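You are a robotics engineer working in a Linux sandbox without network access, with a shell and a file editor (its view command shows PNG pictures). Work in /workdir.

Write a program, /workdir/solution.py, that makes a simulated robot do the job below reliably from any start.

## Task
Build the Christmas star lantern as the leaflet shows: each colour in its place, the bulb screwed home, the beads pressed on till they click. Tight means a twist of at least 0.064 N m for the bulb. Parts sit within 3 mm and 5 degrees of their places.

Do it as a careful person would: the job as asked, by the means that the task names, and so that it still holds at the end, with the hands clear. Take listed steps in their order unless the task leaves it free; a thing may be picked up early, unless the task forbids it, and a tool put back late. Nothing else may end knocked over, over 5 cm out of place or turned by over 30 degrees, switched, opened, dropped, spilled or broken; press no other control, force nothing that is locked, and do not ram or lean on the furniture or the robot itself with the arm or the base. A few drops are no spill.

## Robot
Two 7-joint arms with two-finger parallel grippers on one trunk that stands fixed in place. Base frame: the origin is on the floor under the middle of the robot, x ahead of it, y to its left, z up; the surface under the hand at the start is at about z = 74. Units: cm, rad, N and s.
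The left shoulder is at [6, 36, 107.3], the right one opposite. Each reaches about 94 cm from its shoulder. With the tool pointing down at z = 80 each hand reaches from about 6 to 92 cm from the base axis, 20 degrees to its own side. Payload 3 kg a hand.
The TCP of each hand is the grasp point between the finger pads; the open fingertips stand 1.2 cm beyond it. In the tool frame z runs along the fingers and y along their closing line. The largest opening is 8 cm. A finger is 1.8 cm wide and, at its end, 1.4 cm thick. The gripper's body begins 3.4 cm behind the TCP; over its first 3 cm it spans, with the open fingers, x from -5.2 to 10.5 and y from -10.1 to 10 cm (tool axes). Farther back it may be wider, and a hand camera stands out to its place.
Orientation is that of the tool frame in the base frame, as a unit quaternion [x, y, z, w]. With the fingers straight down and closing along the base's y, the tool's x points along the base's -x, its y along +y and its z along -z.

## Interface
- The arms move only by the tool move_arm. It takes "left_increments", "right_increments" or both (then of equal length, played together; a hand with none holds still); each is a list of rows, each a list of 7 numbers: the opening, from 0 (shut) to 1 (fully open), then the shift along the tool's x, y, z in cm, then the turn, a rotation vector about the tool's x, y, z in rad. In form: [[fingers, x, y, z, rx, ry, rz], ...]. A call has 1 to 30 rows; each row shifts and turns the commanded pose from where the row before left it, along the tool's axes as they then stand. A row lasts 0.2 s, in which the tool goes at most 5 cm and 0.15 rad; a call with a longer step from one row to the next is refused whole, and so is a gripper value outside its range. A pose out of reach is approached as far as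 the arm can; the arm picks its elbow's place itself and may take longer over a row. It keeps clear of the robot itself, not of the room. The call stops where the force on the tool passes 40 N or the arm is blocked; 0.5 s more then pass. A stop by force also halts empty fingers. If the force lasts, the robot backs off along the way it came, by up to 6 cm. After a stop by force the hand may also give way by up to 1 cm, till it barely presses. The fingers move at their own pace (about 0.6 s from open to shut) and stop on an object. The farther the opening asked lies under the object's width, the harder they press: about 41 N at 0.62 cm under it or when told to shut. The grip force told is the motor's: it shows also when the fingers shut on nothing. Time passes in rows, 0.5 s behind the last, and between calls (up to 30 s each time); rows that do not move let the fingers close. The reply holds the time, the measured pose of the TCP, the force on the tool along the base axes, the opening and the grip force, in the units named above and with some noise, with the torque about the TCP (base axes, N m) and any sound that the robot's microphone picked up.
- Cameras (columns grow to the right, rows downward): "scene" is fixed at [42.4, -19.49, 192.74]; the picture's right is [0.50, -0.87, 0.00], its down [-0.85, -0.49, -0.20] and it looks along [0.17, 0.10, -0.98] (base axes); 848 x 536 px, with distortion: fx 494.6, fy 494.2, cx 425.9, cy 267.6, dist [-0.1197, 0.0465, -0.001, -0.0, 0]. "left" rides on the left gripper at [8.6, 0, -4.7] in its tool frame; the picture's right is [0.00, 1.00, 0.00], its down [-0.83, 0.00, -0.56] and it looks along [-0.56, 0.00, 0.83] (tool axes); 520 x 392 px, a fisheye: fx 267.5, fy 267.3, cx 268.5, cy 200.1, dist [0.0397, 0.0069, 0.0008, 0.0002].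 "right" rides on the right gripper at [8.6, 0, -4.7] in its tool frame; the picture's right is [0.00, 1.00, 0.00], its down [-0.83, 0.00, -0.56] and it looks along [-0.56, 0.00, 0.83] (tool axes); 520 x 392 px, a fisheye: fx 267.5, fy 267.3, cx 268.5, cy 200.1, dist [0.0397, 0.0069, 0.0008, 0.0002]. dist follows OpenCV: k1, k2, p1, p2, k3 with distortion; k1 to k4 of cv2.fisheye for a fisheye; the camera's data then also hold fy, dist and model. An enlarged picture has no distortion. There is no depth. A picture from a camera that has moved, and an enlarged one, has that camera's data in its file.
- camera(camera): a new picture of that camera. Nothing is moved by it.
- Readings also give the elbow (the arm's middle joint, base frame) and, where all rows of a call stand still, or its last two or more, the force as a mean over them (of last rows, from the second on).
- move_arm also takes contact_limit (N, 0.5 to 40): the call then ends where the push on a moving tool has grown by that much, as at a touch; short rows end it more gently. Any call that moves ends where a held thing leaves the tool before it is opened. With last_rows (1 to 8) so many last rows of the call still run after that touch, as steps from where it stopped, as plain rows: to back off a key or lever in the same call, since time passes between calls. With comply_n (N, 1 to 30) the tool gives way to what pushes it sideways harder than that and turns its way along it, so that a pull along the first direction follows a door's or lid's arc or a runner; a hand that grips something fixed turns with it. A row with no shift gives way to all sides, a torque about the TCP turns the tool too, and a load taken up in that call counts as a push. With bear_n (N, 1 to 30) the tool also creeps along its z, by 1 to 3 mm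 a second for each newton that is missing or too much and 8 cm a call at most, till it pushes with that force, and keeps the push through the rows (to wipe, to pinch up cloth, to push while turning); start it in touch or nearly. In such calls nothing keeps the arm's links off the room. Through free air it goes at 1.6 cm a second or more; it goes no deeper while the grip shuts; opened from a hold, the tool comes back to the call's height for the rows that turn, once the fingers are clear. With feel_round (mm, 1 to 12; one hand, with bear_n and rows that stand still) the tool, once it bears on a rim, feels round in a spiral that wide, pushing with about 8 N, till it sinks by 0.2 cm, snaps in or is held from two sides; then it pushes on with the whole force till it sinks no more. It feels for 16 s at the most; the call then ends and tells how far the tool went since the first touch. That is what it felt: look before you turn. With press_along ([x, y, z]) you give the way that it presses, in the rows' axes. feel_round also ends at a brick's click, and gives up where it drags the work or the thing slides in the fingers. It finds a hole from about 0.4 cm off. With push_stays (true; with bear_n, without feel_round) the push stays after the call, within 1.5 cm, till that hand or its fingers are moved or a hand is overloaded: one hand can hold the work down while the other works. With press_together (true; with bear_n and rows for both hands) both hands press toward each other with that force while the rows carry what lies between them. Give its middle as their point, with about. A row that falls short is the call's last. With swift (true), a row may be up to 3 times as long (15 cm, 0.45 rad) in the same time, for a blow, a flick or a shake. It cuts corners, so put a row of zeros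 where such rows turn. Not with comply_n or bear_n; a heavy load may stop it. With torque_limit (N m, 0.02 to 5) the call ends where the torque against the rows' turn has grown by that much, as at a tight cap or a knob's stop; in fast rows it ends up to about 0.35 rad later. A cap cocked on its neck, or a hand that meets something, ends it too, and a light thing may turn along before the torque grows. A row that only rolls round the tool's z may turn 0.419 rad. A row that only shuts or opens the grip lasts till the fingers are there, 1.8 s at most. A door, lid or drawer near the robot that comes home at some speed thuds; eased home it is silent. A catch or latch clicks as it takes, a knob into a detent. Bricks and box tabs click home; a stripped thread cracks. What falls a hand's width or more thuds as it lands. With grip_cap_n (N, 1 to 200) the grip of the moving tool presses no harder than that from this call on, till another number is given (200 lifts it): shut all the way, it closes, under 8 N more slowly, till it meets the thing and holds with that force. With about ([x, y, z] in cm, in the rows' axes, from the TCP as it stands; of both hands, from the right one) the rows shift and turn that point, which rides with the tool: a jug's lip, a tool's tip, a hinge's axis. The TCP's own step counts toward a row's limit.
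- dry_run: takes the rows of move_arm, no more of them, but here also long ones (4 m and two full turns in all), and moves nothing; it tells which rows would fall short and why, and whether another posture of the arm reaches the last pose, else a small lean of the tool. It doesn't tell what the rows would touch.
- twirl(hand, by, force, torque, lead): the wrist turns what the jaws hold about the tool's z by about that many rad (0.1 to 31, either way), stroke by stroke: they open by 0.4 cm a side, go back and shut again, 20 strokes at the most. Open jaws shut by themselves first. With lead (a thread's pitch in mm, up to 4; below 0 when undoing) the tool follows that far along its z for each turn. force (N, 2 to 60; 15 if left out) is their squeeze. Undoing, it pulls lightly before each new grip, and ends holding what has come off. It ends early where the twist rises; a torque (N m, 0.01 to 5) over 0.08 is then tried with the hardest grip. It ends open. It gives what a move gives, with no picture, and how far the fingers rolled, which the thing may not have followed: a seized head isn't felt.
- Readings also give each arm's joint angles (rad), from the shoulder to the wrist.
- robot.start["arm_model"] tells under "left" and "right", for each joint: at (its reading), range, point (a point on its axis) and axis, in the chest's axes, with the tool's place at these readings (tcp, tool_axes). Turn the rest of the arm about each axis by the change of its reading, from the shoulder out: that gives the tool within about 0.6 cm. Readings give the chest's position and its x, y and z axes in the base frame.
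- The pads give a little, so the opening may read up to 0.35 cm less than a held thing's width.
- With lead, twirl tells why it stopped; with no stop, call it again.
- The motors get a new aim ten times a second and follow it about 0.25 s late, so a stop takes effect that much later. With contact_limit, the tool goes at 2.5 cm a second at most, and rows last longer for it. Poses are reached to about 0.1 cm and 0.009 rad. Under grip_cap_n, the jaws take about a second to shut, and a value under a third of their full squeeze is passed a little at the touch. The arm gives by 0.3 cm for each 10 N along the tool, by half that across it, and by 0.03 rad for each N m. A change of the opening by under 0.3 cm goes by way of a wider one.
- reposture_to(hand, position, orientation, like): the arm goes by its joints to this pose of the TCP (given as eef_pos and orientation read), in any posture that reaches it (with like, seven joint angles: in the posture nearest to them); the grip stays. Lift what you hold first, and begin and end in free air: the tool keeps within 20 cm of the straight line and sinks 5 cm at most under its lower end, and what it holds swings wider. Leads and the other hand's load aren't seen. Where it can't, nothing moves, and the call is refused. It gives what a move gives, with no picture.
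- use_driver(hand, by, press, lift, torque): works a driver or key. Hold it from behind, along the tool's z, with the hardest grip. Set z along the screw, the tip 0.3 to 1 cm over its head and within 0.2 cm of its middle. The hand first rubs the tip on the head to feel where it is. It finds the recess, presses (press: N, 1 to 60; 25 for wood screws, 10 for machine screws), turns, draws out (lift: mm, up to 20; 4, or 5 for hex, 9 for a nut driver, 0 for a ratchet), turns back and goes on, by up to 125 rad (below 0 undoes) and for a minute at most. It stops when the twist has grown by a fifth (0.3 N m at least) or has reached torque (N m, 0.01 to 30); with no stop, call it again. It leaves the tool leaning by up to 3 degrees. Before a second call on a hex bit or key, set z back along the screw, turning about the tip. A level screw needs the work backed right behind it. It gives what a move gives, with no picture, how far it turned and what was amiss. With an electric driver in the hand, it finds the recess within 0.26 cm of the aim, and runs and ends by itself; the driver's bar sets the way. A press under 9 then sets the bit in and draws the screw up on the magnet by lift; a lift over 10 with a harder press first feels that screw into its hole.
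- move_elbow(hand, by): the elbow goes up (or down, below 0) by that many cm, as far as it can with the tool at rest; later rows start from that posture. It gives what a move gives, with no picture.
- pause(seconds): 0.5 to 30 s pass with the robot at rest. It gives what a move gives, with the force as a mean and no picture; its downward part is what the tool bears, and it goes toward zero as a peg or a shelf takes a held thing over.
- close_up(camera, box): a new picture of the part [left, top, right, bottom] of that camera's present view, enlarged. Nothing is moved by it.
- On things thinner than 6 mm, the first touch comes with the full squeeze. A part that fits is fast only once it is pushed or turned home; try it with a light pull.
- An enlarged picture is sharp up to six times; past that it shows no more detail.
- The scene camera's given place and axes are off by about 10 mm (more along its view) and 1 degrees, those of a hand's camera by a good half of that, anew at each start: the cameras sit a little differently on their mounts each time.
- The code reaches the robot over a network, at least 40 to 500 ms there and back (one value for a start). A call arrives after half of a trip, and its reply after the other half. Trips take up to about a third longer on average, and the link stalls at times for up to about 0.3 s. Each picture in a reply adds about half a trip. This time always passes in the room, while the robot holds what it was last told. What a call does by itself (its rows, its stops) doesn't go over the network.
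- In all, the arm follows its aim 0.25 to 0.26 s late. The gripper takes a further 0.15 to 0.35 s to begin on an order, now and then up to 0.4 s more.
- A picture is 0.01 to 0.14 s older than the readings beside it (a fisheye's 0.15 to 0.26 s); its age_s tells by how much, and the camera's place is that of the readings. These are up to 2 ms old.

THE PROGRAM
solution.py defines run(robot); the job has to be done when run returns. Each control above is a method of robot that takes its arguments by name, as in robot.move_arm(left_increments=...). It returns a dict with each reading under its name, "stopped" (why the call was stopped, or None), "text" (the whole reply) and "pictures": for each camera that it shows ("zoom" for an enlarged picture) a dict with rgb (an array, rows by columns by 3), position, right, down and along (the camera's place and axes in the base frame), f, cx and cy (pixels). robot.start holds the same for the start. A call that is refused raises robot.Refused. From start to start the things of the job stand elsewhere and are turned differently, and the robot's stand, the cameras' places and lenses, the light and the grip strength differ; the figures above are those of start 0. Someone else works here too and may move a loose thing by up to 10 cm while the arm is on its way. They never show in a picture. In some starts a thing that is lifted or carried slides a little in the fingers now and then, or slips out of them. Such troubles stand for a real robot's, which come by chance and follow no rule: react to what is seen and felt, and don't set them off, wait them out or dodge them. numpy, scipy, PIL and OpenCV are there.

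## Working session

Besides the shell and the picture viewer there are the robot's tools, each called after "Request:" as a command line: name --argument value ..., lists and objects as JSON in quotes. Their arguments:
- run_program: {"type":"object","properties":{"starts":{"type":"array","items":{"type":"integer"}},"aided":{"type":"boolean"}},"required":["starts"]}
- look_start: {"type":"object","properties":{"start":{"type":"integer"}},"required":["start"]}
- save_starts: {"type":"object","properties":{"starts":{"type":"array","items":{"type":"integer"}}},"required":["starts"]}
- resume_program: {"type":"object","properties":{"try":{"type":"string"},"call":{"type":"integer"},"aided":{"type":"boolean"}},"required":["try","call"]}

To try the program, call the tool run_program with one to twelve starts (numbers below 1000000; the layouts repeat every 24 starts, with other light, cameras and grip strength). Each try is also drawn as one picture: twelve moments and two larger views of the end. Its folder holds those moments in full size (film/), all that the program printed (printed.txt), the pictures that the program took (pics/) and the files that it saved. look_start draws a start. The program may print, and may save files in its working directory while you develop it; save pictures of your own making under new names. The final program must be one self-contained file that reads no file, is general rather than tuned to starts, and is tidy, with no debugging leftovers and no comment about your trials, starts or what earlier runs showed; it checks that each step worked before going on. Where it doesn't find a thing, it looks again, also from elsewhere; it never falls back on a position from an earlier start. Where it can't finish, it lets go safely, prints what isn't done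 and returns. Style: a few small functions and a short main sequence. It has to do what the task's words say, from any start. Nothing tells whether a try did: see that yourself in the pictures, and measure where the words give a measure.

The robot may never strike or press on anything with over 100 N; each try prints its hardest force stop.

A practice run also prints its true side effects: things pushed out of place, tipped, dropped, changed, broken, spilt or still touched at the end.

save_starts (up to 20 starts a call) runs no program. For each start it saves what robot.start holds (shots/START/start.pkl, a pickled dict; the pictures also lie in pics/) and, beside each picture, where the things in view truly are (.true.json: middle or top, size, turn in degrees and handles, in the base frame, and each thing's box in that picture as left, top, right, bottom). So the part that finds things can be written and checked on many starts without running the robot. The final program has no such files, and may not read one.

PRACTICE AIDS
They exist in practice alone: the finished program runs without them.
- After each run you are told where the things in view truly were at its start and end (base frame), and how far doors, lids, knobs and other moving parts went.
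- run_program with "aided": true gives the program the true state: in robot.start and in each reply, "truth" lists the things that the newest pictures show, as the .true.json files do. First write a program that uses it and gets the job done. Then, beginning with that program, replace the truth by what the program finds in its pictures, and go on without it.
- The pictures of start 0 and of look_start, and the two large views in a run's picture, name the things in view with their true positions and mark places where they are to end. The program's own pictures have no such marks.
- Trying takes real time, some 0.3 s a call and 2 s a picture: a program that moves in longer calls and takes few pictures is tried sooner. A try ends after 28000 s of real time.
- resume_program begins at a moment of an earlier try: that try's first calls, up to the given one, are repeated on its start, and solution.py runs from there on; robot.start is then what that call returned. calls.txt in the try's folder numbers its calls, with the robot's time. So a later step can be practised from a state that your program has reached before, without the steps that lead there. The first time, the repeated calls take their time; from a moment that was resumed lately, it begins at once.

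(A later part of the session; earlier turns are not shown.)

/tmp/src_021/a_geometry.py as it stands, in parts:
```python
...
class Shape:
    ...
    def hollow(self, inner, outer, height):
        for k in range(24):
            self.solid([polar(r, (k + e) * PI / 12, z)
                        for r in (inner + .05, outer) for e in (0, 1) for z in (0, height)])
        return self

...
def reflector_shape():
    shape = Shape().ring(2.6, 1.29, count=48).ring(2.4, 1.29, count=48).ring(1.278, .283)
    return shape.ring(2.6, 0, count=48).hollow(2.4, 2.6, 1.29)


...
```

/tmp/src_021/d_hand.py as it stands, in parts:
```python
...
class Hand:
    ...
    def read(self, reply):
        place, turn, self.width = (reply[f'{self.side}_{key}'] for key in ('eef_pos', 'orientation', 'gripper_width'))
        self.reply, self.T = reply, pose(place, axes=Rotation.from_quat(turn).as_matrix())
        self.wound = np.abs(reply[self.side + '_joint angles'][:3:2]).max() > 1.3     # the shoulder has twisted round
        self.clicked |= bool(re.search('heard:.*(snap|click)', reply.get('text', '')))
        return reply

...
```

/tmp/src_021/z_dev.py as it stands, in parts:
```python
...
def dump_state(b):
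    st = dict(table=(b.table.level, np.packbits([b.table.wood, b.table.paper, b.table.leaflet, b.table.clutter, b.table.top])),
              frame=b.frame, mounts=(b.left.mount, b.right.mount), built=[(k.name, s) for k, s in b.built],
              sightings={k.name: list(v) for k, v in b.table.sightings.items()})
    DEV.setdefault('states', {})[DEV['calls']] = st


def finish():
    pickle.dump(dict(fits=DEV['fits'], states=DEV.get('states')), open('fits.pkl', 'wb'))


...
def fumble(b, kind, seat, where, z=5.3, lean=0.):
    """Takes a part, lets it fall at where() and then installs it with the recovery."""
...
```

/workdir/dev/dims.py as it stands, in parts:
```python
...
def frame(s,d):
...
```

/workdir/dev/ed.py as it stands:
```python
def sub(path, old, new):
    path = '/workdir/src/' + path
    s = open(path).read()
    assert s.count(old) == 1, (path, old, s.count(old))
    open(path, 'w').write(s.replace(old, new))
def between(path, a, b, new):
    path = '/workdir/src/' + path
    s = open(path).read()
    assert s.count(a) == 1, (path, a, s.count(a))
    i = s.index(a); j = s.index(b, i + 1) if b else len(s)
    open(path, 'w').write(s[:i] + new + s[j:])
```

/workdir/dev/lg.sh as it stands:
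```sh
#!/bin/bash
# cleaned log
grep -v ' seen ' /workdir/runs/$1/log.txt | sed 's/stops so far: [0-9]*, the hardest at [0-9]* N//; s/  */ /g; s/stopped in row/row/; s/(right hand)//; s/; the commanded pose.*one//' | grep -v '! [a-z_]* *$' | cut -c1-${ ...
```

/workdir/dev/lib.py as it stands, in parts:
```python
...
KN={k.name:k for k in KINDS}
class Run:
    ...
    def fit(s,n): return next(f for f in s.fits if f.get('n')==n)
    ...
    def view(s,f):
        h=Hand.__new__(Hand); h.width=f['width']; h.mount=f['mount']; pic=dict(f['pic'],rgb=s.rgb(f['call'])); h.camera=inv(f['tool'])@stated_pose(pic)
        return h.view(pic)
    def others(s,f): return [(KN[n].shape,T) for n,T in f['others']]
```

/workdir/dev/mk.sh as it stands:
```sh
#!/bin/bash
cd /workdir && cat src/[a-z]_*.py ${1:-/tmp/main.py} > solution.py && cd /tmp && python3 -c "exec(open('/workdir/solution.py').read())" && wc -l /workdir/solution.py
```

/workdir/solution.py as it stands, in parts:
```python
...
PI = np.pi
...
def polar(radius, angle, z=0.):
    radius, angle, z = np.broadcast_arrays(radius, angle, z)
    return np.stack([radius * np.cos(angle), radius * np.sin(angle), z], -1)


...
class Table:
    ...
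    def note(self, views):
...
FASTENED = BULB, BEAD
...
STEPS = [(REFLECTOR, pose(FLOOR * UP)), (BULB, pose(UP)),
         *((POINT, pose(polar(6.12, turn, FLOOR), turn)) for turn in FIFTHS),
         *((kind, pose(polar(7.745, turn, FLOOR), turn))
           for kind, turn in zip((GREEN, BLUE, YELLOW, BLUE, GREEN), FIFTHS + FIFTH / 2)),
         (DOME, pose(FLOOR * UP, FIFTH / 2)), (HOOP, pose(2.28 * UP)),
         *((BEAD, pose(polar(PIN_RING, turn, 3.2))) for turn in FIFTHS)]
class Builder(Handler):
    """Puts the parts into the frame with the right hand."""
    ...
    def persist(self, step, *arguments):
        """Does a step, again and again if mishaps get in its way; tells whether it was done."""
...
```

View /tmp/m.png

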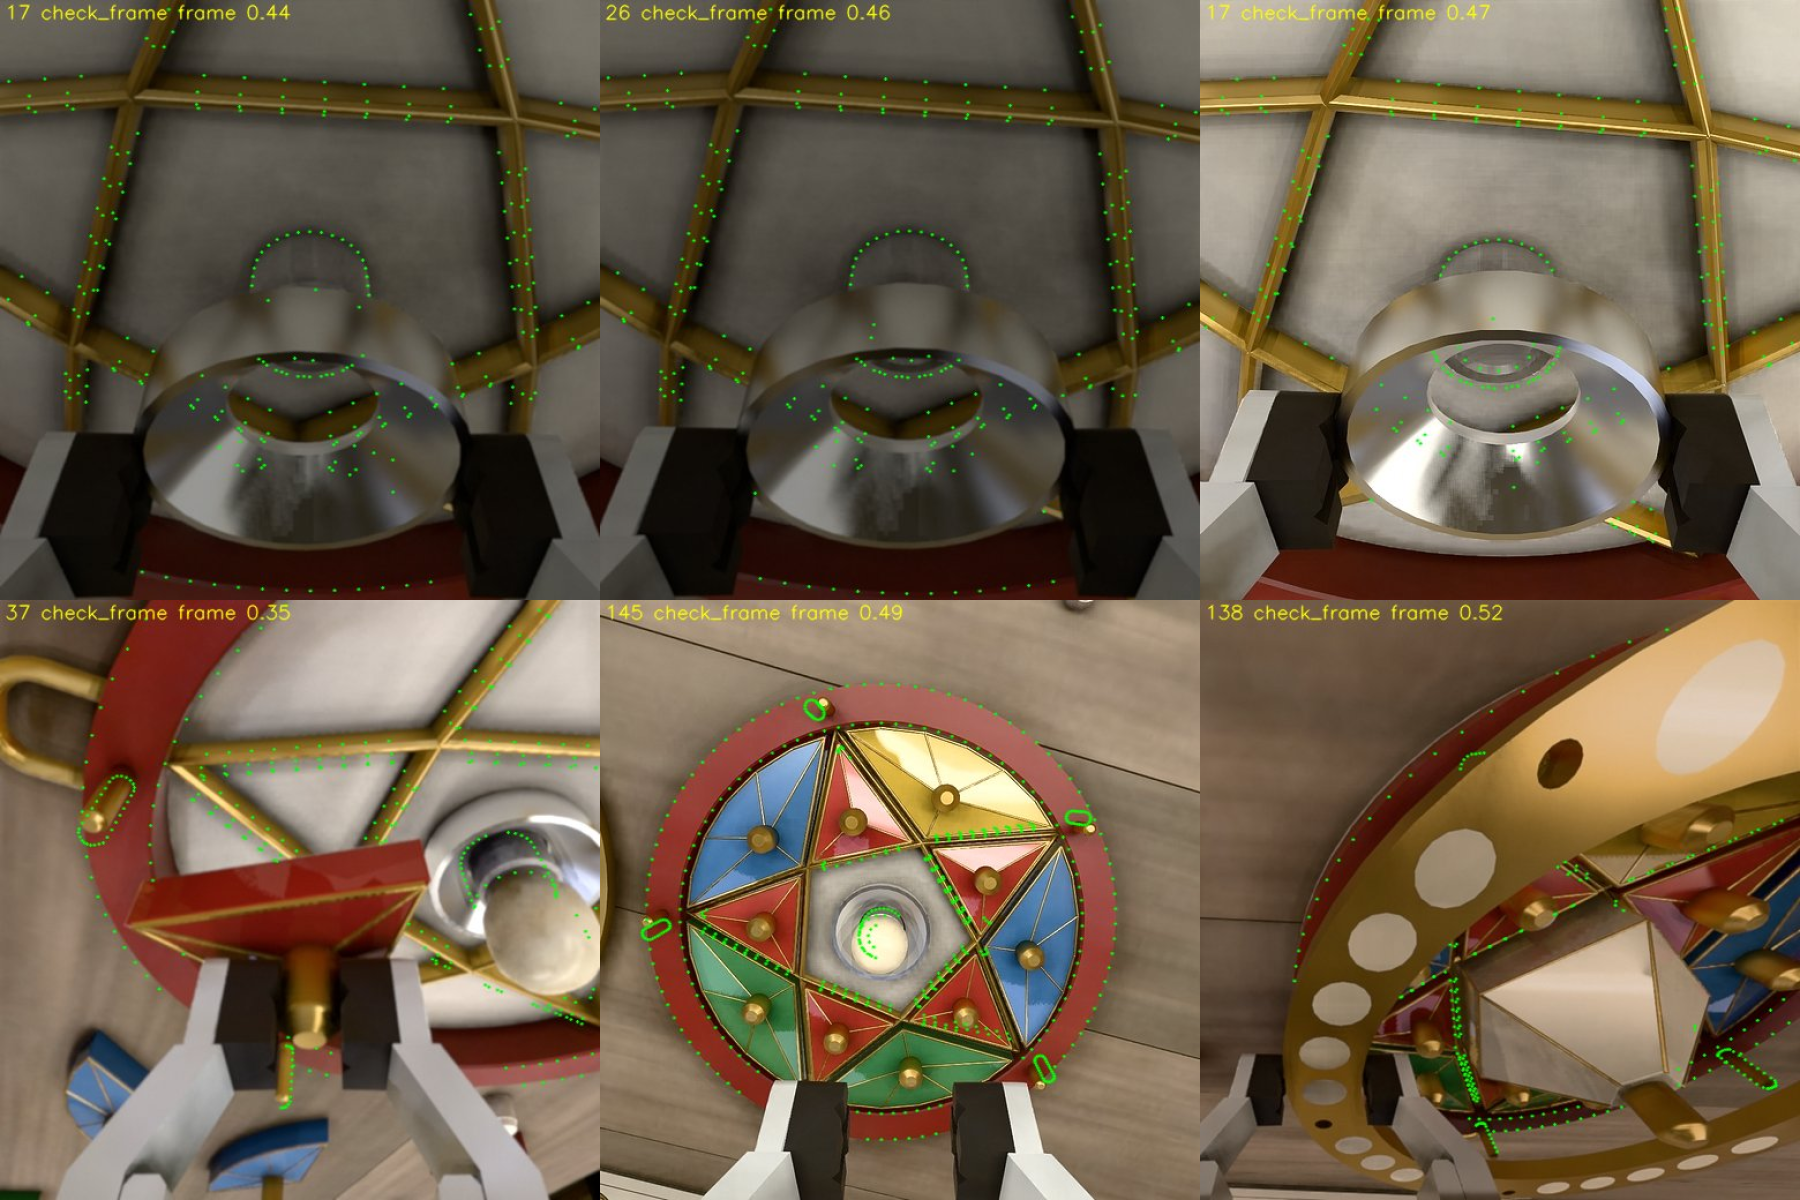

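```bash
cd /workdir; cat > /tmp/e.py <<'E'
exec(open('/workdir/dev/ed.py').read())
sub('a_geometry.py', ".hollow(2.4, 2.6, 1.29)", ".hollow(2.4, 2.6, 1.29).hollow(1.28, 2.6, .28)")
E
python3 /tmp/e.py; cat > /tmp/t2.py <<'E'
exec(open('/workdir/dev/lib.py').read())
for d in sorted(glob.glob('/workdir/runs/01[7-9]*/fits.pkl')+glob.glob('/workdir/runs/02*/fits.pkl')):
    R=Run(d.split('/')[3]); out=[]
    for f in R.fits:
        if f.get('n',99)<32 and ((f['who']=='check_frame' and any(n=='reflector' for n,_ in f['others'])) or (f['name']=='reflector' and f['who'] in('sits','pick','carry'))):
            T,s=fit(KN[f['name']].shape,f['guess'],[R.view(f)],f['spread'],R.others(f),f['pivot'],3 if f['who'] in('check_frame','pick') else 4)
            out.append(f"{f['who'][:2]} {f['score']:.2f}>{s:.2f}({norm(T[:3,3]-f['T'][:3,3]):.2f})")
    print(d.split('/')[3][4:],' '.join(out[:11]),flush=True)
E
python3 /tmp/t2.py
```

```text
start108 pi 0.88>0.88(0.00) ca 0.74>0.74(0.00) ca 0.74>0.74(0.00) ch 0.55>0.63(0.00) ch 0.75>0.75(0.00) si 0.78>0.78(0.00) si 0.78>0.78(0.00) ch 0.78>0.78(0.00) ch 0.70>0.70(0.00) ch 0.70>0.70(0.00)
start109 pi 0.85>0.85(0.00) ca 0.73>0.73(0.00) ca 0.81>0.81(0.00) pi 0.85>0.85(0.00) ca 0.71>0.71(0.00) ca 0.72>0.72(0.00) ch 0.50>0.61(0.00) ch 0.70>0.71(0.00) si 0.79>0.79(0.00) si 0.79>0.79(0.00) ch 0.77>0.77(0.00)
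start110 pi 0.05>0.05(0.00) pi 0.87>0.87(0.00) ca 0.76>0.76(0.00) ca 0.77>0.77(0.00) ch 0.54>0.60(0.00) ch 0.72>0.72(0.00) si 0.75>0.75(0.00) si 0.76>0.76(0.00) ch 0.69>0.69(0.00) ch 0.76>0.76(0.00) ch 0.77>0.77(0.00)
start111 pi 0.04>0.04(0.00) pi 0.07>0.07(0.00) pi 0.08>0.08(0.00)
start112 pi 0.84>0.84(0.00) ca 0.75>0.75(0.00) ca 0.75>0.75(0.00) ch 0.52>0.62(0.00) ch 0.70>0.70(0.00) si 0.82>0.82(0.00) si 0.82>0.82(0.00) ch 0.65>0.65(0.00) ch 0.72>0.72(0.00) ch 0.78>0.78(0.00)
start113 pi 0.85>0.85(0.00) ca 0.57>0.57(0.00) ca 0.74>0.74(0.00) pi 0.78>0.78(0.00) ca 0.69>0.69(0.00) ca 0.70>0.70(0.00) ch 0.49>0.55(0.00) ch 0.71>0.71(0.00) si 0.69>0.69(0.00) si 0.69>0.69(0.00) ch 0.67>0.66(0.00)
start111 pi 0.07>0.07(0.00) pi 0.09>0.09(0.00)
start114 pi 0.78>0.78(0.00) ca 0.72>0.72(0.00) ca 0.76>0.76(0.00) pi 0.86>0.86(0.00) ca 0.76>0.76(0.00) ca 0.78>0.78(0.00) ch 0.47>0.56(0.00) ch 0.70>0.70(0.00) si 0.85>0.85(0.00) si 0.85>0.85(0.00) ch 0.67>0.67(0.00)
start115 pi 0.88>0.88(0.00) ca 0.72>0.72(0.00) ca 0.72>0.72(0.00) ch 0.52>0.60(0.00) ch 0.68>0.68(0.00) si 0.80>0.80(0.00) si 0.80>0.80(0.00) ch 0.65>0.65(0.00) ch 0.73>0.74(0.00) ch 0.79>0.79(0.00) ch 0.78>0.78(0.00)
start116 pi 0.88>0.88(0.00) ca 0.71>0.71(0.00) ca 0.72>0.72(0.00) ch 0.52>0.60(0.00) ch 0.72>0.72(0.00) si 0.83>0.83(0.00) si 0.83>0.83(0.00) ch 0.68>0.68(0.00) ch 0.75>0.75(0.00) ch 0.79>0.79(0.00) ch 0.71>0.71(0.00)
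start111 pi 0.84>0.84(0.00) ca 0.74>0.74(0.00) ca 0.88>0.88(0.00) pi 0.81>0.81(0.00) ca 0.52>0.52(0.00) ca 0.67>0.67(0.00) ch 0.44>0.52(0.00) ch 0.44>0.53(0.00) ca 0.65>0.65(0.00) ca 0.65>0.65(0.00) pi 0.82>0.82(0.00)
start117 pi 0.85>0.85(0.00) ca 0.77>0.77(0.00) ca 0.78>0.78(0.00) ch 0.56>0.62(0.00) ch 0.75>0.75(0.00) si 0.78>0.78(0.00) si 0.79>0.79(0.00) ch 0.77>0.77(0.00) ch 0.76>0.76(0.00) ch 0.71>0.71(0.00) ch 0.74>0.74(0.00)
```

```bash
cd /workdir; cat > dev/main_topple.py <<'E'


def run(robot):
    b = Builder(Spy(robot))
    rng = np.random.default_rng(int(100 * sum(robot.start['left_eef_pos'])) + 2)
    try:
        if b.persist(b.calibrate):
            for kind, seat in STEPS[:2] + STEPS[12:17]:
                dump_state(b)
                note('=====', kind.name)
                count = len(b.built)
                angle, part = rng.random(2)
                if kind in FASTENED:
                    def where(start):
                        return start + (b.frame[:3, 3] - start) * .3 * part + polar(2.5, angle * 2 * PI)
                    fumble(b, kind, seat, where, z=2., lean=-.7)
                else:
                    b.persist(b.install, kind, seat)
                if len(b.built) == count:
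                    break
        b.persist(b.withdraw)
        print('BUILT', len(b.built) - 1, 'of 7', DEV['t'])
    except Exception:
        note(traceback.format_exc())
        print(traceback.format_exc()[-300:])
    finish()
E
cp solution.py /tmp/final_023.py; dev/mk.sh dev/main_topple.py
```

```text
1636 /workdir/solution.py
```

Request:
run_program --starts '[129,130,131,132]' --aided true

```text
start 129: the program ran to its end; ended at 1581 s after 650 calls; force stops 1, the hardest at 40 N; side effects: none; picture: runs/024_start129/film.png
truly, at the start (base frame, cm): lantern frame middle [67.6, -11.0, 76.1], turned -92.0 degrees; star point middle [54.6, -28.6, 75.4], turned -96.0 degrees; fan pane middle [76.3, 24.7, 75.4], turned 178.0 degrees; star point middle [54.6, -36.5, 75.4], turned -90.0 degrees; fan pane middle [61.8, 12.8, 75.4], turned -92.0 degrees; star point middle [53.0, -45.9, 75.4], turned -75.0 degrees; fan pane middle [70.3, 13.7, 75.4], turned -86.0 degrees; star point middle [53.8, -61.5, 75.4], turned 129.0 degrees; fan pane middle [84.6, 8.2, 75.4], turned 26.0 degrees; star point middle [51.8, 15.3, 75.4], turned 45.0 degrees; fan pane middle [79.5, 36.6, 75.4], turned -176.0 degrees; shell dome middle [71.5, -45.4, 77.7], turned -65.0 degrees; reflector middle [66.2, 35.2, 74.7], turned -98.0 degrees; hoop middle [73.2, -41.1, 74.4], turned -79.0 degrees; bulb middle [65.3, 26.4, 76.0], turned 34.0 degrees; bead middle [72.4, 4.8, 74.8], turned 87.0 degrees
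truly, at the end (base frame, cm): lantern frame middle [67.8, -11.3, 76.1], turned -92.0 degrees; star point middle [54.5, -28.8, 75.4], turned -96.0 degrees; fan pane middle [76.3, 24.7, 75.4], turned 178.0 degrees; star point middle [54.6, -36.5, 75.4], turned -90.0 degrees; fan pane middle [61.8, 12.8, 75.4], turned -92.0 degrees; star point middle [52.9, -45.8, 75.4], turned -75.0 degrees; fan pane middle [70.3, 13.7, 75.4], turned -86.0 degrees; star point middle [53.6, -61.6, 75.4], turned 129.0 degrees; fan pane middle [84.6, 8.2, 75.4], turned 26.0 degrees; star point middle [51.8, 15.3, 75.4], turned 45.0 degrees; fan pane middle [79.5, 36.6, 75.4], turned -176.0 degrees; shell dome middle [65.8, -11.3, 78.3], turned -92.0 degrees; hoop middle [66.2, -11.2, 76.7], turned -92.0 degrees; bead middle [70.1, -0.7, 78.0], turned 89.0 degrees; bead middle [77.5, -11.7, 78.0], turned -144.0 degrees; bead middle [51.9, -21.7, 74.7], turned -144.0 degrees
Mishap: the fingers met something at the bulb.
Mishap: the fingers met something at the bulb.
Mishap: the right arm did not get there: stopped in row 10 (right hand): the force on the tool passed its limit at 40 N (the readings are from after the stop); the commanded pose is now the measured one.
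BUILT 7 of 7 1581.1

start 130: the program ran to its end; ended at 1703 s after 602 calls; force stops 7, the hardest at 41 N; side effects: none; picture: runs/024_start130/film.png
truly, at the start (base frame, cm): lantern frame middle [69.1, -15.2, 76.1], turned -89.0 degrees; star point middle [54.7, -34.0, 75.4], turned -94.0 degrees; fan pane middle [86.3, 28.8, 75.4], turned -103.0 degrees; star point middle [54.6, -41.5, 75.4], turned -90.0 degrees; fan pane middle [56.9, 6.4, 75.4], turned 0.0 degrees; star point middle [53.8, -49.0, 75.4], turned -83.0 degrees; fan pane middle [68.8, 7.3, 75.4], turned -95.0 degrees; star point middle [52.1, -68.6, 75.4], turned -98.0 degrees; fan pane middle [79.7, 5.6, 75.4], turned 118.0 degrees; star point middle [47.6, -4.9, 75.4], turned 30.0 degrees; fan pane middle [72.4, 27.6, 75.4], turned -63.0 degrees; shell dome middle [76.4, -47.0, 77.7], turned -46.0 degrees; reflector middle [60.7, 27.0, 74.7], turned 113.0 degrees; hoop middle [73.2, -49.2, 74.4], turned -76.0 degrees; bulb middle [60.6, 19.4, 76.0], turned -141.0 degrees; bead middle [87.4, 5.5, 74.8], turned -85.0 degrees
truly, at the end (base frame, cm): lantern frame middle [69.5, -15.1, 76.1], turned -87.0 degrees; star point middle [54.7, -34.0, 75.4], turned -94.0 degrees; fan pane middle [86.3, 28.8, 75.4], turned -103.0 degrees; star point middle [54.6, -41.5, 75.4], turned -90.0 degrees; fan pane middle [56.9, 6.4, 75.4], turned 0.0 degrees; star point middle [53.8, -49.0, 75.4], turned -83.0 degrees; fan pane middle [68.8, 7.3, 75.4], turned -95.0 degrees; star point middle [52.1, -68.6, 75.4], turned -98.0 degrees; fan pane middle [79.6, 5.5, 75.4], turned 118.0 degrees; star point middle [47.6, -4.9, 75.4], turned 30.0 degrees; fan pane middle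 [72.4, 27.6, 75.4], turned -63.0 degrees; shell dome middle [67.8, -15.7, 78.3], turned -15.0 degrees; hoop middle [68.0, -15.2, 76.7], turned -88.0 degrees; bead middle [71.0, -4.3, 78.0], turned -80.0 degrees; bead middle [79.2, -14.7, 78.0], turned -40.0 degrees; bead middle [58.5, -9.0, 78.0], turned -18.0 degrees
Mishap: the right arm did not get there: out of reach.
Mishap: the right arm did not get there: out of reach.
Mishap: the right arm did not get there: out of reach.
Mishap: the right arm did not get there: stopped in row 2 (right hand): the force on the tool passed its limit at 40 N (the readings are from after the stop); the commanded pose is now the measured one.
Mishap: the right arm did not get there: stopped in row 2 (right hand): the force on the tool passed its limit at 40 N (the readings are from after the stop); the commanded pose is now the measured one.
Mishap: the right arm did not get there: stopped in row 2 (right hand): the force on the tool passed its limit at 40 N (the readings are from after the stop); the commanded pose is now the measured one.
Mishap: the right arm did not get there: stopped in row 3 (right hand): the force on the tool passed its limit at 40 N (the readings are from after the stop); the commanded pose is now the measured one.
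Mishap: the right arm did not get there: stopped in row 3 (right hand): the force on the tool passed its limit at 41 N (the readings are from after the stop); the commanded pose is now the measured one.
Mishap: the right arm did not get there: stopped in row 2 (right hand): the force on the tool passed its limit at 40 N (the readings are from after the stop); the commanded pose is now the measured one.
Mishap: the right arm did not get there: stopped in row 13 (right hand): the force on the tool passed its limit at 40 N (the readings are from after the stop); the commanded pose is now the measured one.
BUILT 7 of 7 1702.5

start 131: the program ran to its end; ended at 1728 s after 683 calls; force stops 0; side effects: none; picture: runs/024_start131/film.png
truly, at the start (base frame, cm): lantern frame middle [63.1, -11.2, 76.1], turned -92.0 degrees; star point middle [49.6, -28.6, 75.4], turned -96.0 degrees; fan pane middle [78.0, 31.4, 75.4], turned -166.0 degrees; star point middle [44.5, -36.4, 75.4], turned 9.0 degrees; fan pane middle [57.5, 11.3, 75.4], turned -87.0 degrees; star point middle [48.0, -44.2, 75.4], turned -85.0 degrees; fan pane middle [68.2, 12.0, 75.4], turned -69.0 degrees; star point middle [46.9, -52.5, 75.4], turned 115.0 degrees; fan pane middle [80.8, 19.7, 75.4], turned 1.0 degrees; star point middle [48.5, 11.8, 75.4], turned -80.0 degrees; fan pane middle [65.9, 38.7, 75.4], turned -77.0 degrees; shell dome middle [66.7, -40.4, 77.7], turned -74.0 degrees; reflector middle [46.2, 19.6, 74.7], turned -88.0 degrees; hoop middle [67.5, -40.5, 74.4], turned -76.0 degrees; bulb middle [56.8, 35.2, 76.0], turned 49.0 degrees; bead middle [42.5, 1.4, 74.8], turned -19.0 degrees
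truly, at the end (base frame, cm): lantern frame middle [63.4, -11.5, 76.1], turned -92.0 degrees; star point middle [49.6, -28.6, 75.4], turned -96.0 degrees; fan pane middle [78.0, 31.4, 75.4], turned -166.0 degrees; star point middle [44.5, -36.4, 75.4], turned 9.0 degrees; fan pane middle [57.5, 11.3, 75.4], turned -87.0 degrees; star point middle [48.0, -44.2, 75.4], turned -85.0 degrees; fan pane middle [68.2, 12.0, 75.4], turned -69.0 degrees; star point middle [46.9, -52.5, 75.4], turned 115.0 degrees; fan pane middle [80.8, 19.7, 75.4], turned 1.0 degrees; star point middle [48.4, 11.8, 75.4], turned -79.0 degrees; fan pane middle [65.9, 38.7, 75.4], turned -77.0 degrees; shell dome middle [61.6, -11.9, 78.3], turned -21.0 degrees; hoop middle [61.8, -11.4, 76.7], turned -93.0 degrees; bead middle [42.5, 1.4, 74.8], turned -19.0 degrees; bead middle [65.8, -0.8, 78.0], turned -167.0 degrees; bead middle [73.1, -11.9, 78.0], turned 62.0 degrees
Mishap: the right arm did not get there: stopped in row 30 (right hand): the held thing left the tool; the commanded pose is now the measured one.
Mishap: the bulb could not be brought within reach.
BUILT 7 of 7 1728.3

start 132: the program ran to its end; ended at 1036 s after 390 calls; force stops 0; side effects: none; picture: runs/024_start132/film.png
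truly, at the start (base frame, cm): lantern frame middle [69.1, -30.1, 76.1], turned -92.0 degrees; star point middle [51.4, -48.4, 75.4], turned -106.0 degrees; fan pane middle [83.4, 10.9, 75.4], turned 85.0 degrees; star point middle [51.6, -56.8, 75.4], turned -84.0 degrees; fan pane middle [60.6, -5.9, 75.4], turned 124.0 degrees; star point middle [52.1, -64.2, 75.4], turned -91.0 degrees; fan pane middle [71.6, -7.5, 75.4], turned -92.0 degrees; star point middle [52.7, -72.8, 75.4], turned 133.0 degrees; fan pane middle [82.6, -7.7, 75.4], turned -161.0 degrees; star point middle [51.4, 19.9, 75.4], turned 50.0 degrees; fan pane middle [71.5, 9.0, 75.4], turned -78.0 degrees; shell dome middle [75.7, -64.5, 77.7], turned -99.0 degrees; reflector middle [62.8, 9.6, 74.7], turned -68.0 degrees; hoop middle [74.2, -61.9, 74.4], turned -73.0 degrees; bulb middle [61.5, 21.2, 76.0], turned 28.0 degrees; bead middle [48.9, 1.1, 74.8], turned 110.0 degrees
truly, at the end (base frame, cm): lantern frame middle [68.9, -30.3, 76.1], turned -92.0 degrees; star point middle [51.4, -48.4, 75.4], turned -106.0 degrees; fan pane middle [83.4, 10.9, 75.4], turned 85.0 degrees; star point middle [51.6, -56.8, 75.4], turned -84.0 degrees; fan pane middle [60.6, -5.8, 75.4], turned 124.0 degrees; star point middle [52.1, -64.2, 75.4], turned -91.0 degrees; fan pane middle [71.6, -7.5, 75.4], turned -92.0 degrees; star point middle [52.7, -72.8, 75.4], turned 133.0 degrees; fan pane middle [82.6, -7.7, 75.4], turned -161.0 degrees; star point middle [51.4, 19.9, 75.4], turned 50.0 degrees; fan pane middle [71.5, 9.0, 75.4], turned -78.0 degrees; shell dome middle [66.9, -30.3, 78.3], turned -92.0 degrees; hoop middle [67.4, -30.3, 76.7], turned -20.0 degrees; bead middle [58.5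, -23.3, 78.0], turned -72.0 degrees; bead middle [71.3, -19.7, 78.0], turned 122.0 degrees; bead middle [78.7, -30.7, 78.0], turned 94.0 degrees
BUILT 7 of 7 1036.4
```

```bash
cd /workdir; for s in 129 130; do echo "#### $s"; W=175 dev/lg.sh 024_start$s | grep -v "way#" | grep -B5 "TROUBLE" | cut -c1-175 | head -72; done
```

```text
#### 129
[165 366s] move r [ 67.28 -63.77 81.36 -0.25 -0.54 -0.43] err [ 0.254 -0.043 0.002 0. -0.001 -0.001] w 4.01 J [-0.438, 0.702, 0.063]
[166 366s] fit#35 pick bulb 0.72 at [ 69.59 -64.84 73.78] moved [-0.066 -0.004 -0.112 -0.007 0.074 0.002]
[167 367s] move r [ 67.23 -63.75 81.16 -0.28 -0.61 -0.43] err [ 0.088 -0.09 -0.047 -0.002 -0.002 0.005] w 4.01 J [-0.492, 0.73, 0.117]
[168 371s] ! move_arm row 16 : TOUCH 
[168 371s] feel r {'step': 0.3} True err [-0.532 -0.104 -0.601 -0.001 0. 0.007] F [0.2, -0.2, 0.5] w 4.01
[168 371s] TROUBLE the fingers met something at the bulb
--
[189 447s] move r [ 67.64 -64.09 81.26 -0.19 -0.57 -0.33] err [ 0.023 -0.005 0.147 -0.002 -0.002 0.006] w 3.89 J [-0.606, 0.733, 0.29]
[190 447s] fit#43 pick bulb 0.81 at [ 70.39 -65.01 74.58] moved [-0.01 -0.012 0.001 -0.004 -0.007 -0.007]
[191 448s] move r [ 67.65 -64.09 81.29 -0.18 -0.56 -0.33] err [ 0.037 0.003 0.161 -0.001 -0.004 0.007] w 3.89 J [-0.611, 0.733, 0.293]
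[192 452s] ! move_arm row 16 : TOUCH 
[192 452s] feel r {'step': 0.3} True err [-0.614 0.053 -0.811 -0.001 -0.004 0.007] F [-0.2, -0.4, 0.0] w 3.89
[192 452s] TROUBLE the fingers met something at the bulb
--
[585 1461s] move r [ 48.08 -28.69 77.51 0. -0. 0. ] err [-0.001 -0.156 -0.03 -0.004 0.006 -0.002] w 3.32 J [0.487, 0.358, -0.239]
[586 1463s] feel r {'step': 0.3} False err [ 0.019 -0.106 0.05 -0.004 0.006 -0.002] F [0.1, -0.5, 0.8] w 3.32
[587 1464s] grip r (0, 200) w 1.48 35.2 F [0.7, -1.0, -0.1]
[588 1467s] ! move_arm row 10 : the force on the tool passed its limit at 40 N (the readings are from after the stop) 
[588 1467s] move r [ 53.53 -25.54 77.56 0. 0.01 0.53] err [ 0.081 -0.188 -0.539 0.001 -0.001 -0.001] w 1.48 J [0.429, 0.426, -0.18]
[588 1467s] TROUBLE the right arm did not get there: row 10 : the force on the tool passed its limit at 40 N (the readings are from after the stop)
#### 130
[219 616s] grip r (3.92,) w 3.93 0.0 F [0.3, 0.0, -1.0]
[219 616s] DROPPED bead [63.6 14.4 74. ]
[222 620s] ! move_arm right hand out of reach, approached as far as the arm can: row 2 (row 2: the arm is stretched; short by 0.6 cm and 0.122 rad) 
[224 622s] ! move_arm right hand out of reach, approached as far as the arm can: row 1 (row 1: the arm is stretched; short by 0.7 cm and 0.14 rad) 
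[225 623s] move r [63.6 14.38 82.05 -0.61 0.35 1.05] err [ 1.141 0.088 1.618 -0.001 -0.413 -0.001] w 3.93 J [0.674, 1.325, 0.192]
[225 623s] TROUBLE the right arm did not get there: out of reach
--
[248 733s] tilt 1.59, 78 places, 19 s [([87.4, 5.5, 74.8], 0)]
[249 758s] ! move_arm right hand out of reach, approached as far as the arm can: row 23 (row 23: the arm is stretched; short by 0.3 cm and 0.052 rad) 
[251 760s] ! move_arm right hand out of reach, approached as far as the arm can: row 1 (row 1: the arm is stretched; short by 1.9 cm and 0.07 rad) 
[253 762s] ! move_arm right hand out of reach, approached as far as the arm can: row 1 (row 1: the arm is stretched; short by 1.7 cm and 0.07 rad) 
[254 764s] move r [ 65.8 -70. 80.63 0.3 0.52 2.61] err [-2.728 0.318 -2.774 0.003 0.029 0.134] w 2.82 J [-0.581, 1.358, 0.239]
[254 764s] TROUBLE the right arm did not get there: out of reach
--
[273 830s] tilt 1.57, 78 places, 21 s [([87.4, 5.5, 74.8], 0)]
[274 857s] ! move_arm right hand out of reach, approached as far as the arm can: row 25 (row 25: the arm is stretched; short by 0.4 cm and 0.105 rad) 
[276 860s] ! move_arm right hand out of reach, approached as far as the arm can: row 1 (row 1: the arm is stretched; short by 1.8 cm and 0.052 rad) 
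[278 862s] ! move_arm right hand out of reach, approached as far as the arm can: row 1 (row 1: the arm is stretched; short by 1.6 cm and 0.052 rad) 
[279 863s] move r [ 65.69 -69.95 80.62 0.3 0.52 2.63] err [-2.576 0.009 -2.647 0. 0.025 0.107] w 2.82 J [-0.571, 1.344, 0.208]
[279 863s] TROUBLE the right arm did not get there: out of reach
--
[475 1422s] move r [ 52.02 -18.96 77.49 0. 0. 2.09] err [-0.057 -0.214 0.067 0.007 -0.004 -0.002] w 3.28 J [0.682, 0.468, -0.267]
[476 1424s] feel r {'step': 0.3} False err [-0.046 -0.092 -0.023 0.006 -0.006 -0.004] F [0.6, 0.5, -0.2] w 3.28
[477 1426s] grip r (0, 200) w 1.47 35.3 F [1.1, 0.6, 0.2]
[480 1432s] ! move_arm row 2 : the force on the tool passed its limit at 40 N (the readings are from after the stop) 
[480 1432s] move r [ 56.2 -19.78 77.59 -0. -0.01 0.53] err [-0.037 -0.085 -0.769 -0.002 -0.008 -0.008] w 1.46 J [0.949, 0.583, -0.569]
[480 1432s] TROUBLE the right arm did not get there: row 2 : the force on the tool passed its limit at 40 N (the readings are from after the stop)
--
[491 1458s] move r [ 50.9 -15.5 77.48 0. 0. 1.75] err [-0.016 0.128 0.267 0. 0.013 0. ] w 3.28 J [1.063, 0.545, -0.532]
[492 1460s] feel r {'step': 0.3} False err [ 0. -0.022 0.017 0. 0.013 0. ] F [-0.9, 0.7, 0.3] w 3.28
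[493 1462s] grip r (0, 200) w 1.41 34.4 F [0.2, -0.3, 0.5]
[496 1467s] ! move_arm row 2 : the force on the tool passed its limit at 40 N (the readings are from after the stop) 
[496 1467s] move r [ 55.19 -16.78 77.54 -0.01 0.01 0.7 ] err [-0.073 -0.12 -0.889 0.01 -0.005 -0.006] w 1.44 J [1.183, 0.672, -0.74]
[496 1467s] TROUBLE the right arm did not get there: row 2 : the force on the tool passed its limit at 40 N (the readings are from after the stop)
--
[509 1502s] move r [ 52.05 -18.76 77.49 0. -0. 1.92] err [ 0.044 0.065 0.001 -0.003 -0. -0.001] w 3.36 J [0.216, 0.445, 0.115]
[510 1504s] feel r {'step': 0.3} False err [ 0.009 0.073 -0.079 -0.003 -0. -0.001] F [-0.1, -0.1, -0.4] w 3.36
[511 1505s] grip r (0, 200) w 1.42 34.8 F [-0.4, 0.2, -0.2]
[514 1511s] ! move_arm row 2 : the force on the tool passed its limit at 40 N (the readings are from after the stop) 
[514 1511s] move r [ 56.16 -19.71 77.67 0. 0. 0.87] err [-0.05 -0.142 -0.71 0.004 -0.003 -0. ] w 1.41 J [0.375, 0.48, -0.054]
[514 1511s] TROUBLE the right arm did not get there: row 2 : the force on the tool passed its limit at 40 N (the readings are from after the stop)
--
[525 1536s] move r [ 51.98 -18.67 77.47 0. 0. 1.92] err [ 0.096 0.13 -0.111 0.004 0.002 -0.006] w 3.35 J [0.311, 0.436, 0.038]
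[526 1539s] feel r {'step': 0.3} False err [ 0.042 0.014 -0.051 0.004 0.002 -0.006] F [0.6, 0.8, 0.2] w 3.35
[527 1540s] grip r (0, 200) w 1.4 34.5 F [-0.7, -0.1, -0.7]
[530 1546s] ! move_arm row 3 : the force on the tool passed its limit at 40 N (the readings are from after the stop) 
[530 1546s] move r [ 56.1 -19.58 77.62 -0. -0. 0.88] err [-0.117 -0.274 -0.772 0.015 -0.009 -0.005] w 1.43 J [0.478, 0.485, -0.143]
[530 1546s] TROUBLE the right arm did not get there: row 3 : the force on the tool passed its limit at 40 N (the readings are from after the stop)
--
[541 1571s] move r [ 50.85 -15.33 77.47 0. 0. 1.75] err [-0.151 -0.009 -0.027 -0.002 0.004 0. ] w 3.34 J [0.41, 0.445, 0.021]
[542 1573s] feel r {'step': 0.3} False err [ 0.003 0.038 -0.017 -0.002 0.004 0. ] F [0.4, 0.0, -0.2] w 3.34
[543 1574s] grip r (0, 200) w 1.45 35.1 F [0.3, -0.4, 0.1]
[546 1580s] ! move_arm row 3 : the force on the tool passed its limit at 41 N (the readings are from after the stop) 
[546 1580s] move r [ 55.13 -16.64 77.58 -0. 0. 0.7 ] err [-0.151 -0.044 -0.776 0.011 -0.005 -0.007] w 1.45 J [0.559, 0.489, -0.159]
[546 1580s] TROUBLE the right arm did not get there: row 3 : the force on the tool passed its limit at 41 N (the readings are from after the stop)
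--
[557 1604s] move r [ 52. -18.51 77.47 0. 0. 1.92] err [ 0.008 0.113 -0.026 0. -0.003 0.004] w 3.3 J [0.311, 0.442, 0.042]
[558 1606s] feel r {'step': 0.3} False err [-0.01 0.074 -0.076 0. -0.003 0.004] F [-0.1, 0.3, 0.6] w 3.3
[559 1608s] grip r (0, 200) w 1.43 34.8 F [0.1, -0.2, 0.0]
[562 1614s] ! move_arm row 2 : the force on the tool passed its limit at 40 N (the readings are from after the stop) 
[562 1614s] move r [ 56.13 -19.43 77.61 0. -0. 0.87] err [-0.049 -0.14 -0.777 0.009 -0.004 -0.002] w 1.44 J [0.449, 0.483, -0.113]
[562 1614s] TROUBLE the right arm did not get there: row 2 : the force on the tool passed its limit at 40 N (the readings are from after the stop)
--
[573 1640s] move r [ 50.91 -15.27 77.47 0. 0. 1.92] err [ 0.104 -0.125 0.06 -0.002 0.001 0.004] w 3.34 J [0.422, 0.45, 0.007]
[574 1642s] feel r {'step': 0.3} False err [ 0.038 0.085 0.01 -0.002 0.001 0.004] F [-0.4, 1.0, -0.5] w 3.34
[575 1644s] grip r (0, 200) w 1.47 34.9 F [0.3, 0.0, -0.1]
[576 1647s] ! move_arm row 13 : the force on the tool passed its limit at 40 N (the readings are from after the stop) 
[576 1647s] move r [ 55.2 -16.58 77.57 0. 0. 0.87] err [-0.049 0.035 -0.803 0.002 -0.001 -0.005] w 1.46 J [0.569, 0.49, -0.169]
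[576 1647s] TROUBLE the right arm did not get there: row 13 : the force on the tool passed its limit at 40 N (the readings are from after the stop)
```

```bash
cd /workdir; for s in 129 130 131 132; do echo "#### $s"; W=150 dev/lg.sh 024_start$s | awk '/ move r /{m=$0} /feel r .*step.: 0.3/{split(m,a,"[][]"); split(a[4],b," "); if (b[4]^2+b[5]^2>.25) print a[2],"|",a[4],"|",substr($0,index($0,"}")+1,75)} /DROPPED|RESULT|TROUBLE/{print substr($0,1,90)} / tilt /{print substr($0,1,30)}' | grep -v "did not get there: row" ; done 2>&1 | cut -c1-170 | head -150
```

```text
#### 129
[110 218s] DROPPED bulb [ 53.2 -20.3 74. ]
[146 290s] tilt 1.28, 80 place
[164 344s] tilt 0.88, 80 place
167 367s |  67.23 -63.75 81.16 -0.28 -0.61 -0.43 |  True err [-0.532 -0.104 -0.601 -0.001 0. 0.007] F [0.2, -0.2, 0.5] w 4.01
[168 371s] TROUBLE the fingers met something at the bulb
[172 378s] tilt 1.26, 78 place
[188 428s] tilt 1.26, 80 place
191 448s |  67.65 -64.09 81.29 -0.18 -0.56 -0.33 |  True err [-0.614 0.053 -0.811 -0.001 -0.004 0.007] F [-0.2, -0.4, 0.0] w 3
[192 452s] TROUBLE the fingers met something at the bulb
[196 458s] tilt 1.26, 81 place
[210 506s] tilt 1.26, 80 place
213 527s |  67.28 -63.83 81.28 -0.24 -0.54 -0.42 |  False err [-0.146 0.165 -0.2 0.005 -0.002 0.004] F [0.9, -0.7, 0.8] w 3.95
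[262 701s] RESULT bulb True
[340 857s] DROPPED bead [50.6 2.8 74. ]
[368 911s] tilt 1.67, 78 place
[386 970s] tilt 1.60, 78 place
391 995s |  66.38 -50.21 80.65 -0.12 -0.56 -0.21 |  False err [-0.101 -0.238 0.203 -0.006 -0.001 -0.001] F [0.3, -0.8, 1.4] w 
[407 1026s] tilt 1.60, 78 plac
[421 1083s] tilt 1.60, 78 plac
424 1108s |  67.47 -40.95 80.63 -0.05 -0.58 -0.1  |  False err [-0.052 0.109 0.086 -0.003 0. 0.002] F [0.4, 0.0, 0.0] w 2.85
[462 1174s] RESULT bead True
[498 1246s] DROPPED bead [49.9 -8.4 74. ]
[532 1314s] tilt 1.60, 81 plac
[546 1372s] tilt 1.60, 78 plac
549 1393s |  66.48 -49.87 80.62 -0.17 -0.56 -0.3  |  True err [-0.177 0.051 -0.117 -0.003 -0. -0. ] F [-0.3, 0.2, 0.2] w 2.8
[579 1451s] RESULT bead True
[604 1496s] DROPPED bead [ 53.4 -25.4 74. ]
[649 1576s] RESULT bead True
#### 130
[87 200s] DROPPED bulb [57.5 -2.5 74. ]
[115 263s] tilt 1.24, 81 place
[130 315s] tilt 1.24, 78 place
133 337s |  63.93 -70.04 81.26 -0.28 -0.51 -0.51 |  False err [-0.071 -0.005 -0.027 -0.004 -0.004 0. ] F [-0.5, 0.2, -0.5] w 4
[171 506s] RESULT bulb True
[219 616s] DROPPED bead [63.6 14.4 74. ]
[225 623s] TROUBLE the right arm did not get there: out of reach
[229 630s] tilt 1.57, 964 plac
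[233 665s] tilt 1.58, 81 place
[248 733s] tilt 1.59, 78 place
[254 764s] TROUBLE the right arm did not get there: out of reach
[259 776s] tilt 1.60, 78 place
[273 830s] tilt 1.57, 78 place
[279 863s] TROUBLE the right arm did not get there: out of reach
[284 874s] tilt 1.58, 78 place
[298 930s] tilt 1.59, 78 place
301 956s |  64.3 -68.64 80.57 -0.28 -0.52 -0.52 |  False err [ 0.081 -0.128 -0.125 -0. -0.001 -0.006] F [-0.8, 0.3, -0.5] w 2
[315 984s] tilt 1.60, 81 place
[329 1041s] tilt 1.59, 78 plac
332 1071s |  64.05 -69.07 80.58 -0.29 -0.51 -0.53 |  False err [-0.106 0.03 -0.128 -0.004 -0.005 -0.001] F [-0.6, 0.3, -0.1] w 
[361 1130s] RESULT bead True
[397 1208s] DROPPED bead [48.5 0.3 74. ]
[425 1265s] tilt 1.57, 78 plac
[440 1328s] tilt 1.60, 80 plac
443 1351s |  63.31 -60.17 80.61 -0.02 -0.59 -0.06 |  False err [ 0.004 0.062 0.029 0.006 0.001 -0.003] F [-1.0, -0.7, 0.3] w 2.
[469 1409s] RESULT bead True
[601 1698s] RESULT bead True
#### 131
[90 181s] DROPPED bulb [47.5 2.3 74. ]
[124 252s] tilt 1.26, 80 place
[160 351s] tilt 1.24, 80 place
[174 406s] tilt 0.88, 81 place
177 430s |  72.93 -60.77 81.23 -0.2 -0.63 -0.31 |  False err [-0.019 0.021 -0.06 -0.001 -0.002 -0.002] F [0.2, 0.1, -0.3] w 3
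[194 463s] tilt 1.26, 78 place
[208 509s] tilt 1.08, 81 place
211 529s |  73.13 -61.01 81.22 -0.22 -0.57 -0.39 |  False err [-0.096 0.079 -0.089 0.004 -0.002 -0.004] F [-0.1, -0.6, 0.3] w 
[225 557s] tilt 1.26, 80 place
[235 598s] TROUBLE the bulb could not be brought within reach
[239 603s] tilt 1.25, 81 place
[255 656s] tilt 0.94, 81 place
258 680s |  73.42 -61.17 81.21 -0.2 -0.6 -0.33 |  False err [-0.072 0.224 -0.016 -0.001 0.002 0.002] F [0.1, 0.8, 0.9] w 3.9
[295 834s] RESULT bulb True
[380 1002s] DROPPED bead [48.2 4.1 74. ]
[440 1116s] RESULT bead True
[447 1128s] tilt 1.58, 78 plac
[463 1192s] tilt 1.60, 78 plac
468 1221s |  66.52 -49.89 80.62 -0.13 -0.57 -0.22 |  False err [ 0.183 -0.293 -0.105 -0.001 -0.001 0.001] F [0.1, 0.2, -0.2] w 
[488 1261s] DROPPED bead [ 59.7 -34.6 74. ]
[530 1338s] tilt 1.60, 78 plac
[548 1401s] tilt 1.60, 78 plac
551 1422s |  65.93 -49.98 80.65 -0.12 -0.57 -0.24 |  False err [-0.122 0.141 -0.079 0.004 -0.002 -0.004] F [-0.4, 0.1, 0.6] w 2
[583 1487s] RESULT bead True
[594 1509s] DROPPED bead [47. -3.3 74. ]
[627 1574s] tilt 1.60, 81 plac
[644 1633s] tilt 1.59, 78 plac
649 1659s |  65.87 -50.04 80.62 -0.13 -0.57 -0.21 |  False err [ 0.028 -0.015 0.035 -0.001 0.003 0.001] F [-0.3, -0.7, -0.7] w 
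[682 1723s] RESULT bead True
#### 132
[67 156s] DROPPED bulb [ 57. -18.9 74. ]
[91 212s] tilt 1.26, 78 places
[106 263s] tilt 1.26, 80 place
109 286s |  59.51 -83.21 81.27 -0.37 -0.45 -0.69 |  False err [-0.02 0.062 0.16 -0.001 0.001 -0.001] F [-0.5, -0.1, 0.0] w 3.8
[148 446s] RESULT bulb True
[194 536s] DROPPED bead [ 49.5 -28.9 74. ]
[230 609s] RESULT bead True
[241 630s] DROPPED bead [ 55.4 -16.3 74. ]
[265 689s] tilt 1.64, 78 place
[279 745s] tilt 1.59, 78 place
282 769s |  64.23 -60.28 80.61 -0.41 -0.43 -0.72 |  False err [-0.081 0.084 -0.05 0.004 -0.002 0.001] F [-0.8, -0.1, -0.2] w 2
[308 821s] RESULT bead True
[319 841s] DROPPED bead [47.2 1.6 74. ]
[341 890s] tilt 1.58, 78 place
[356 948s] tilt 1.59, 78 place
359 972s |  64.83 -60. 80.65 -0.34 -0.48 -0.6  |  False err [-0.117 0.008 -0.141 0.005 0.002 -0.001] F [0.3, 0.2, -0.7] w 2.
[389 1032s] RESULT bead True
```

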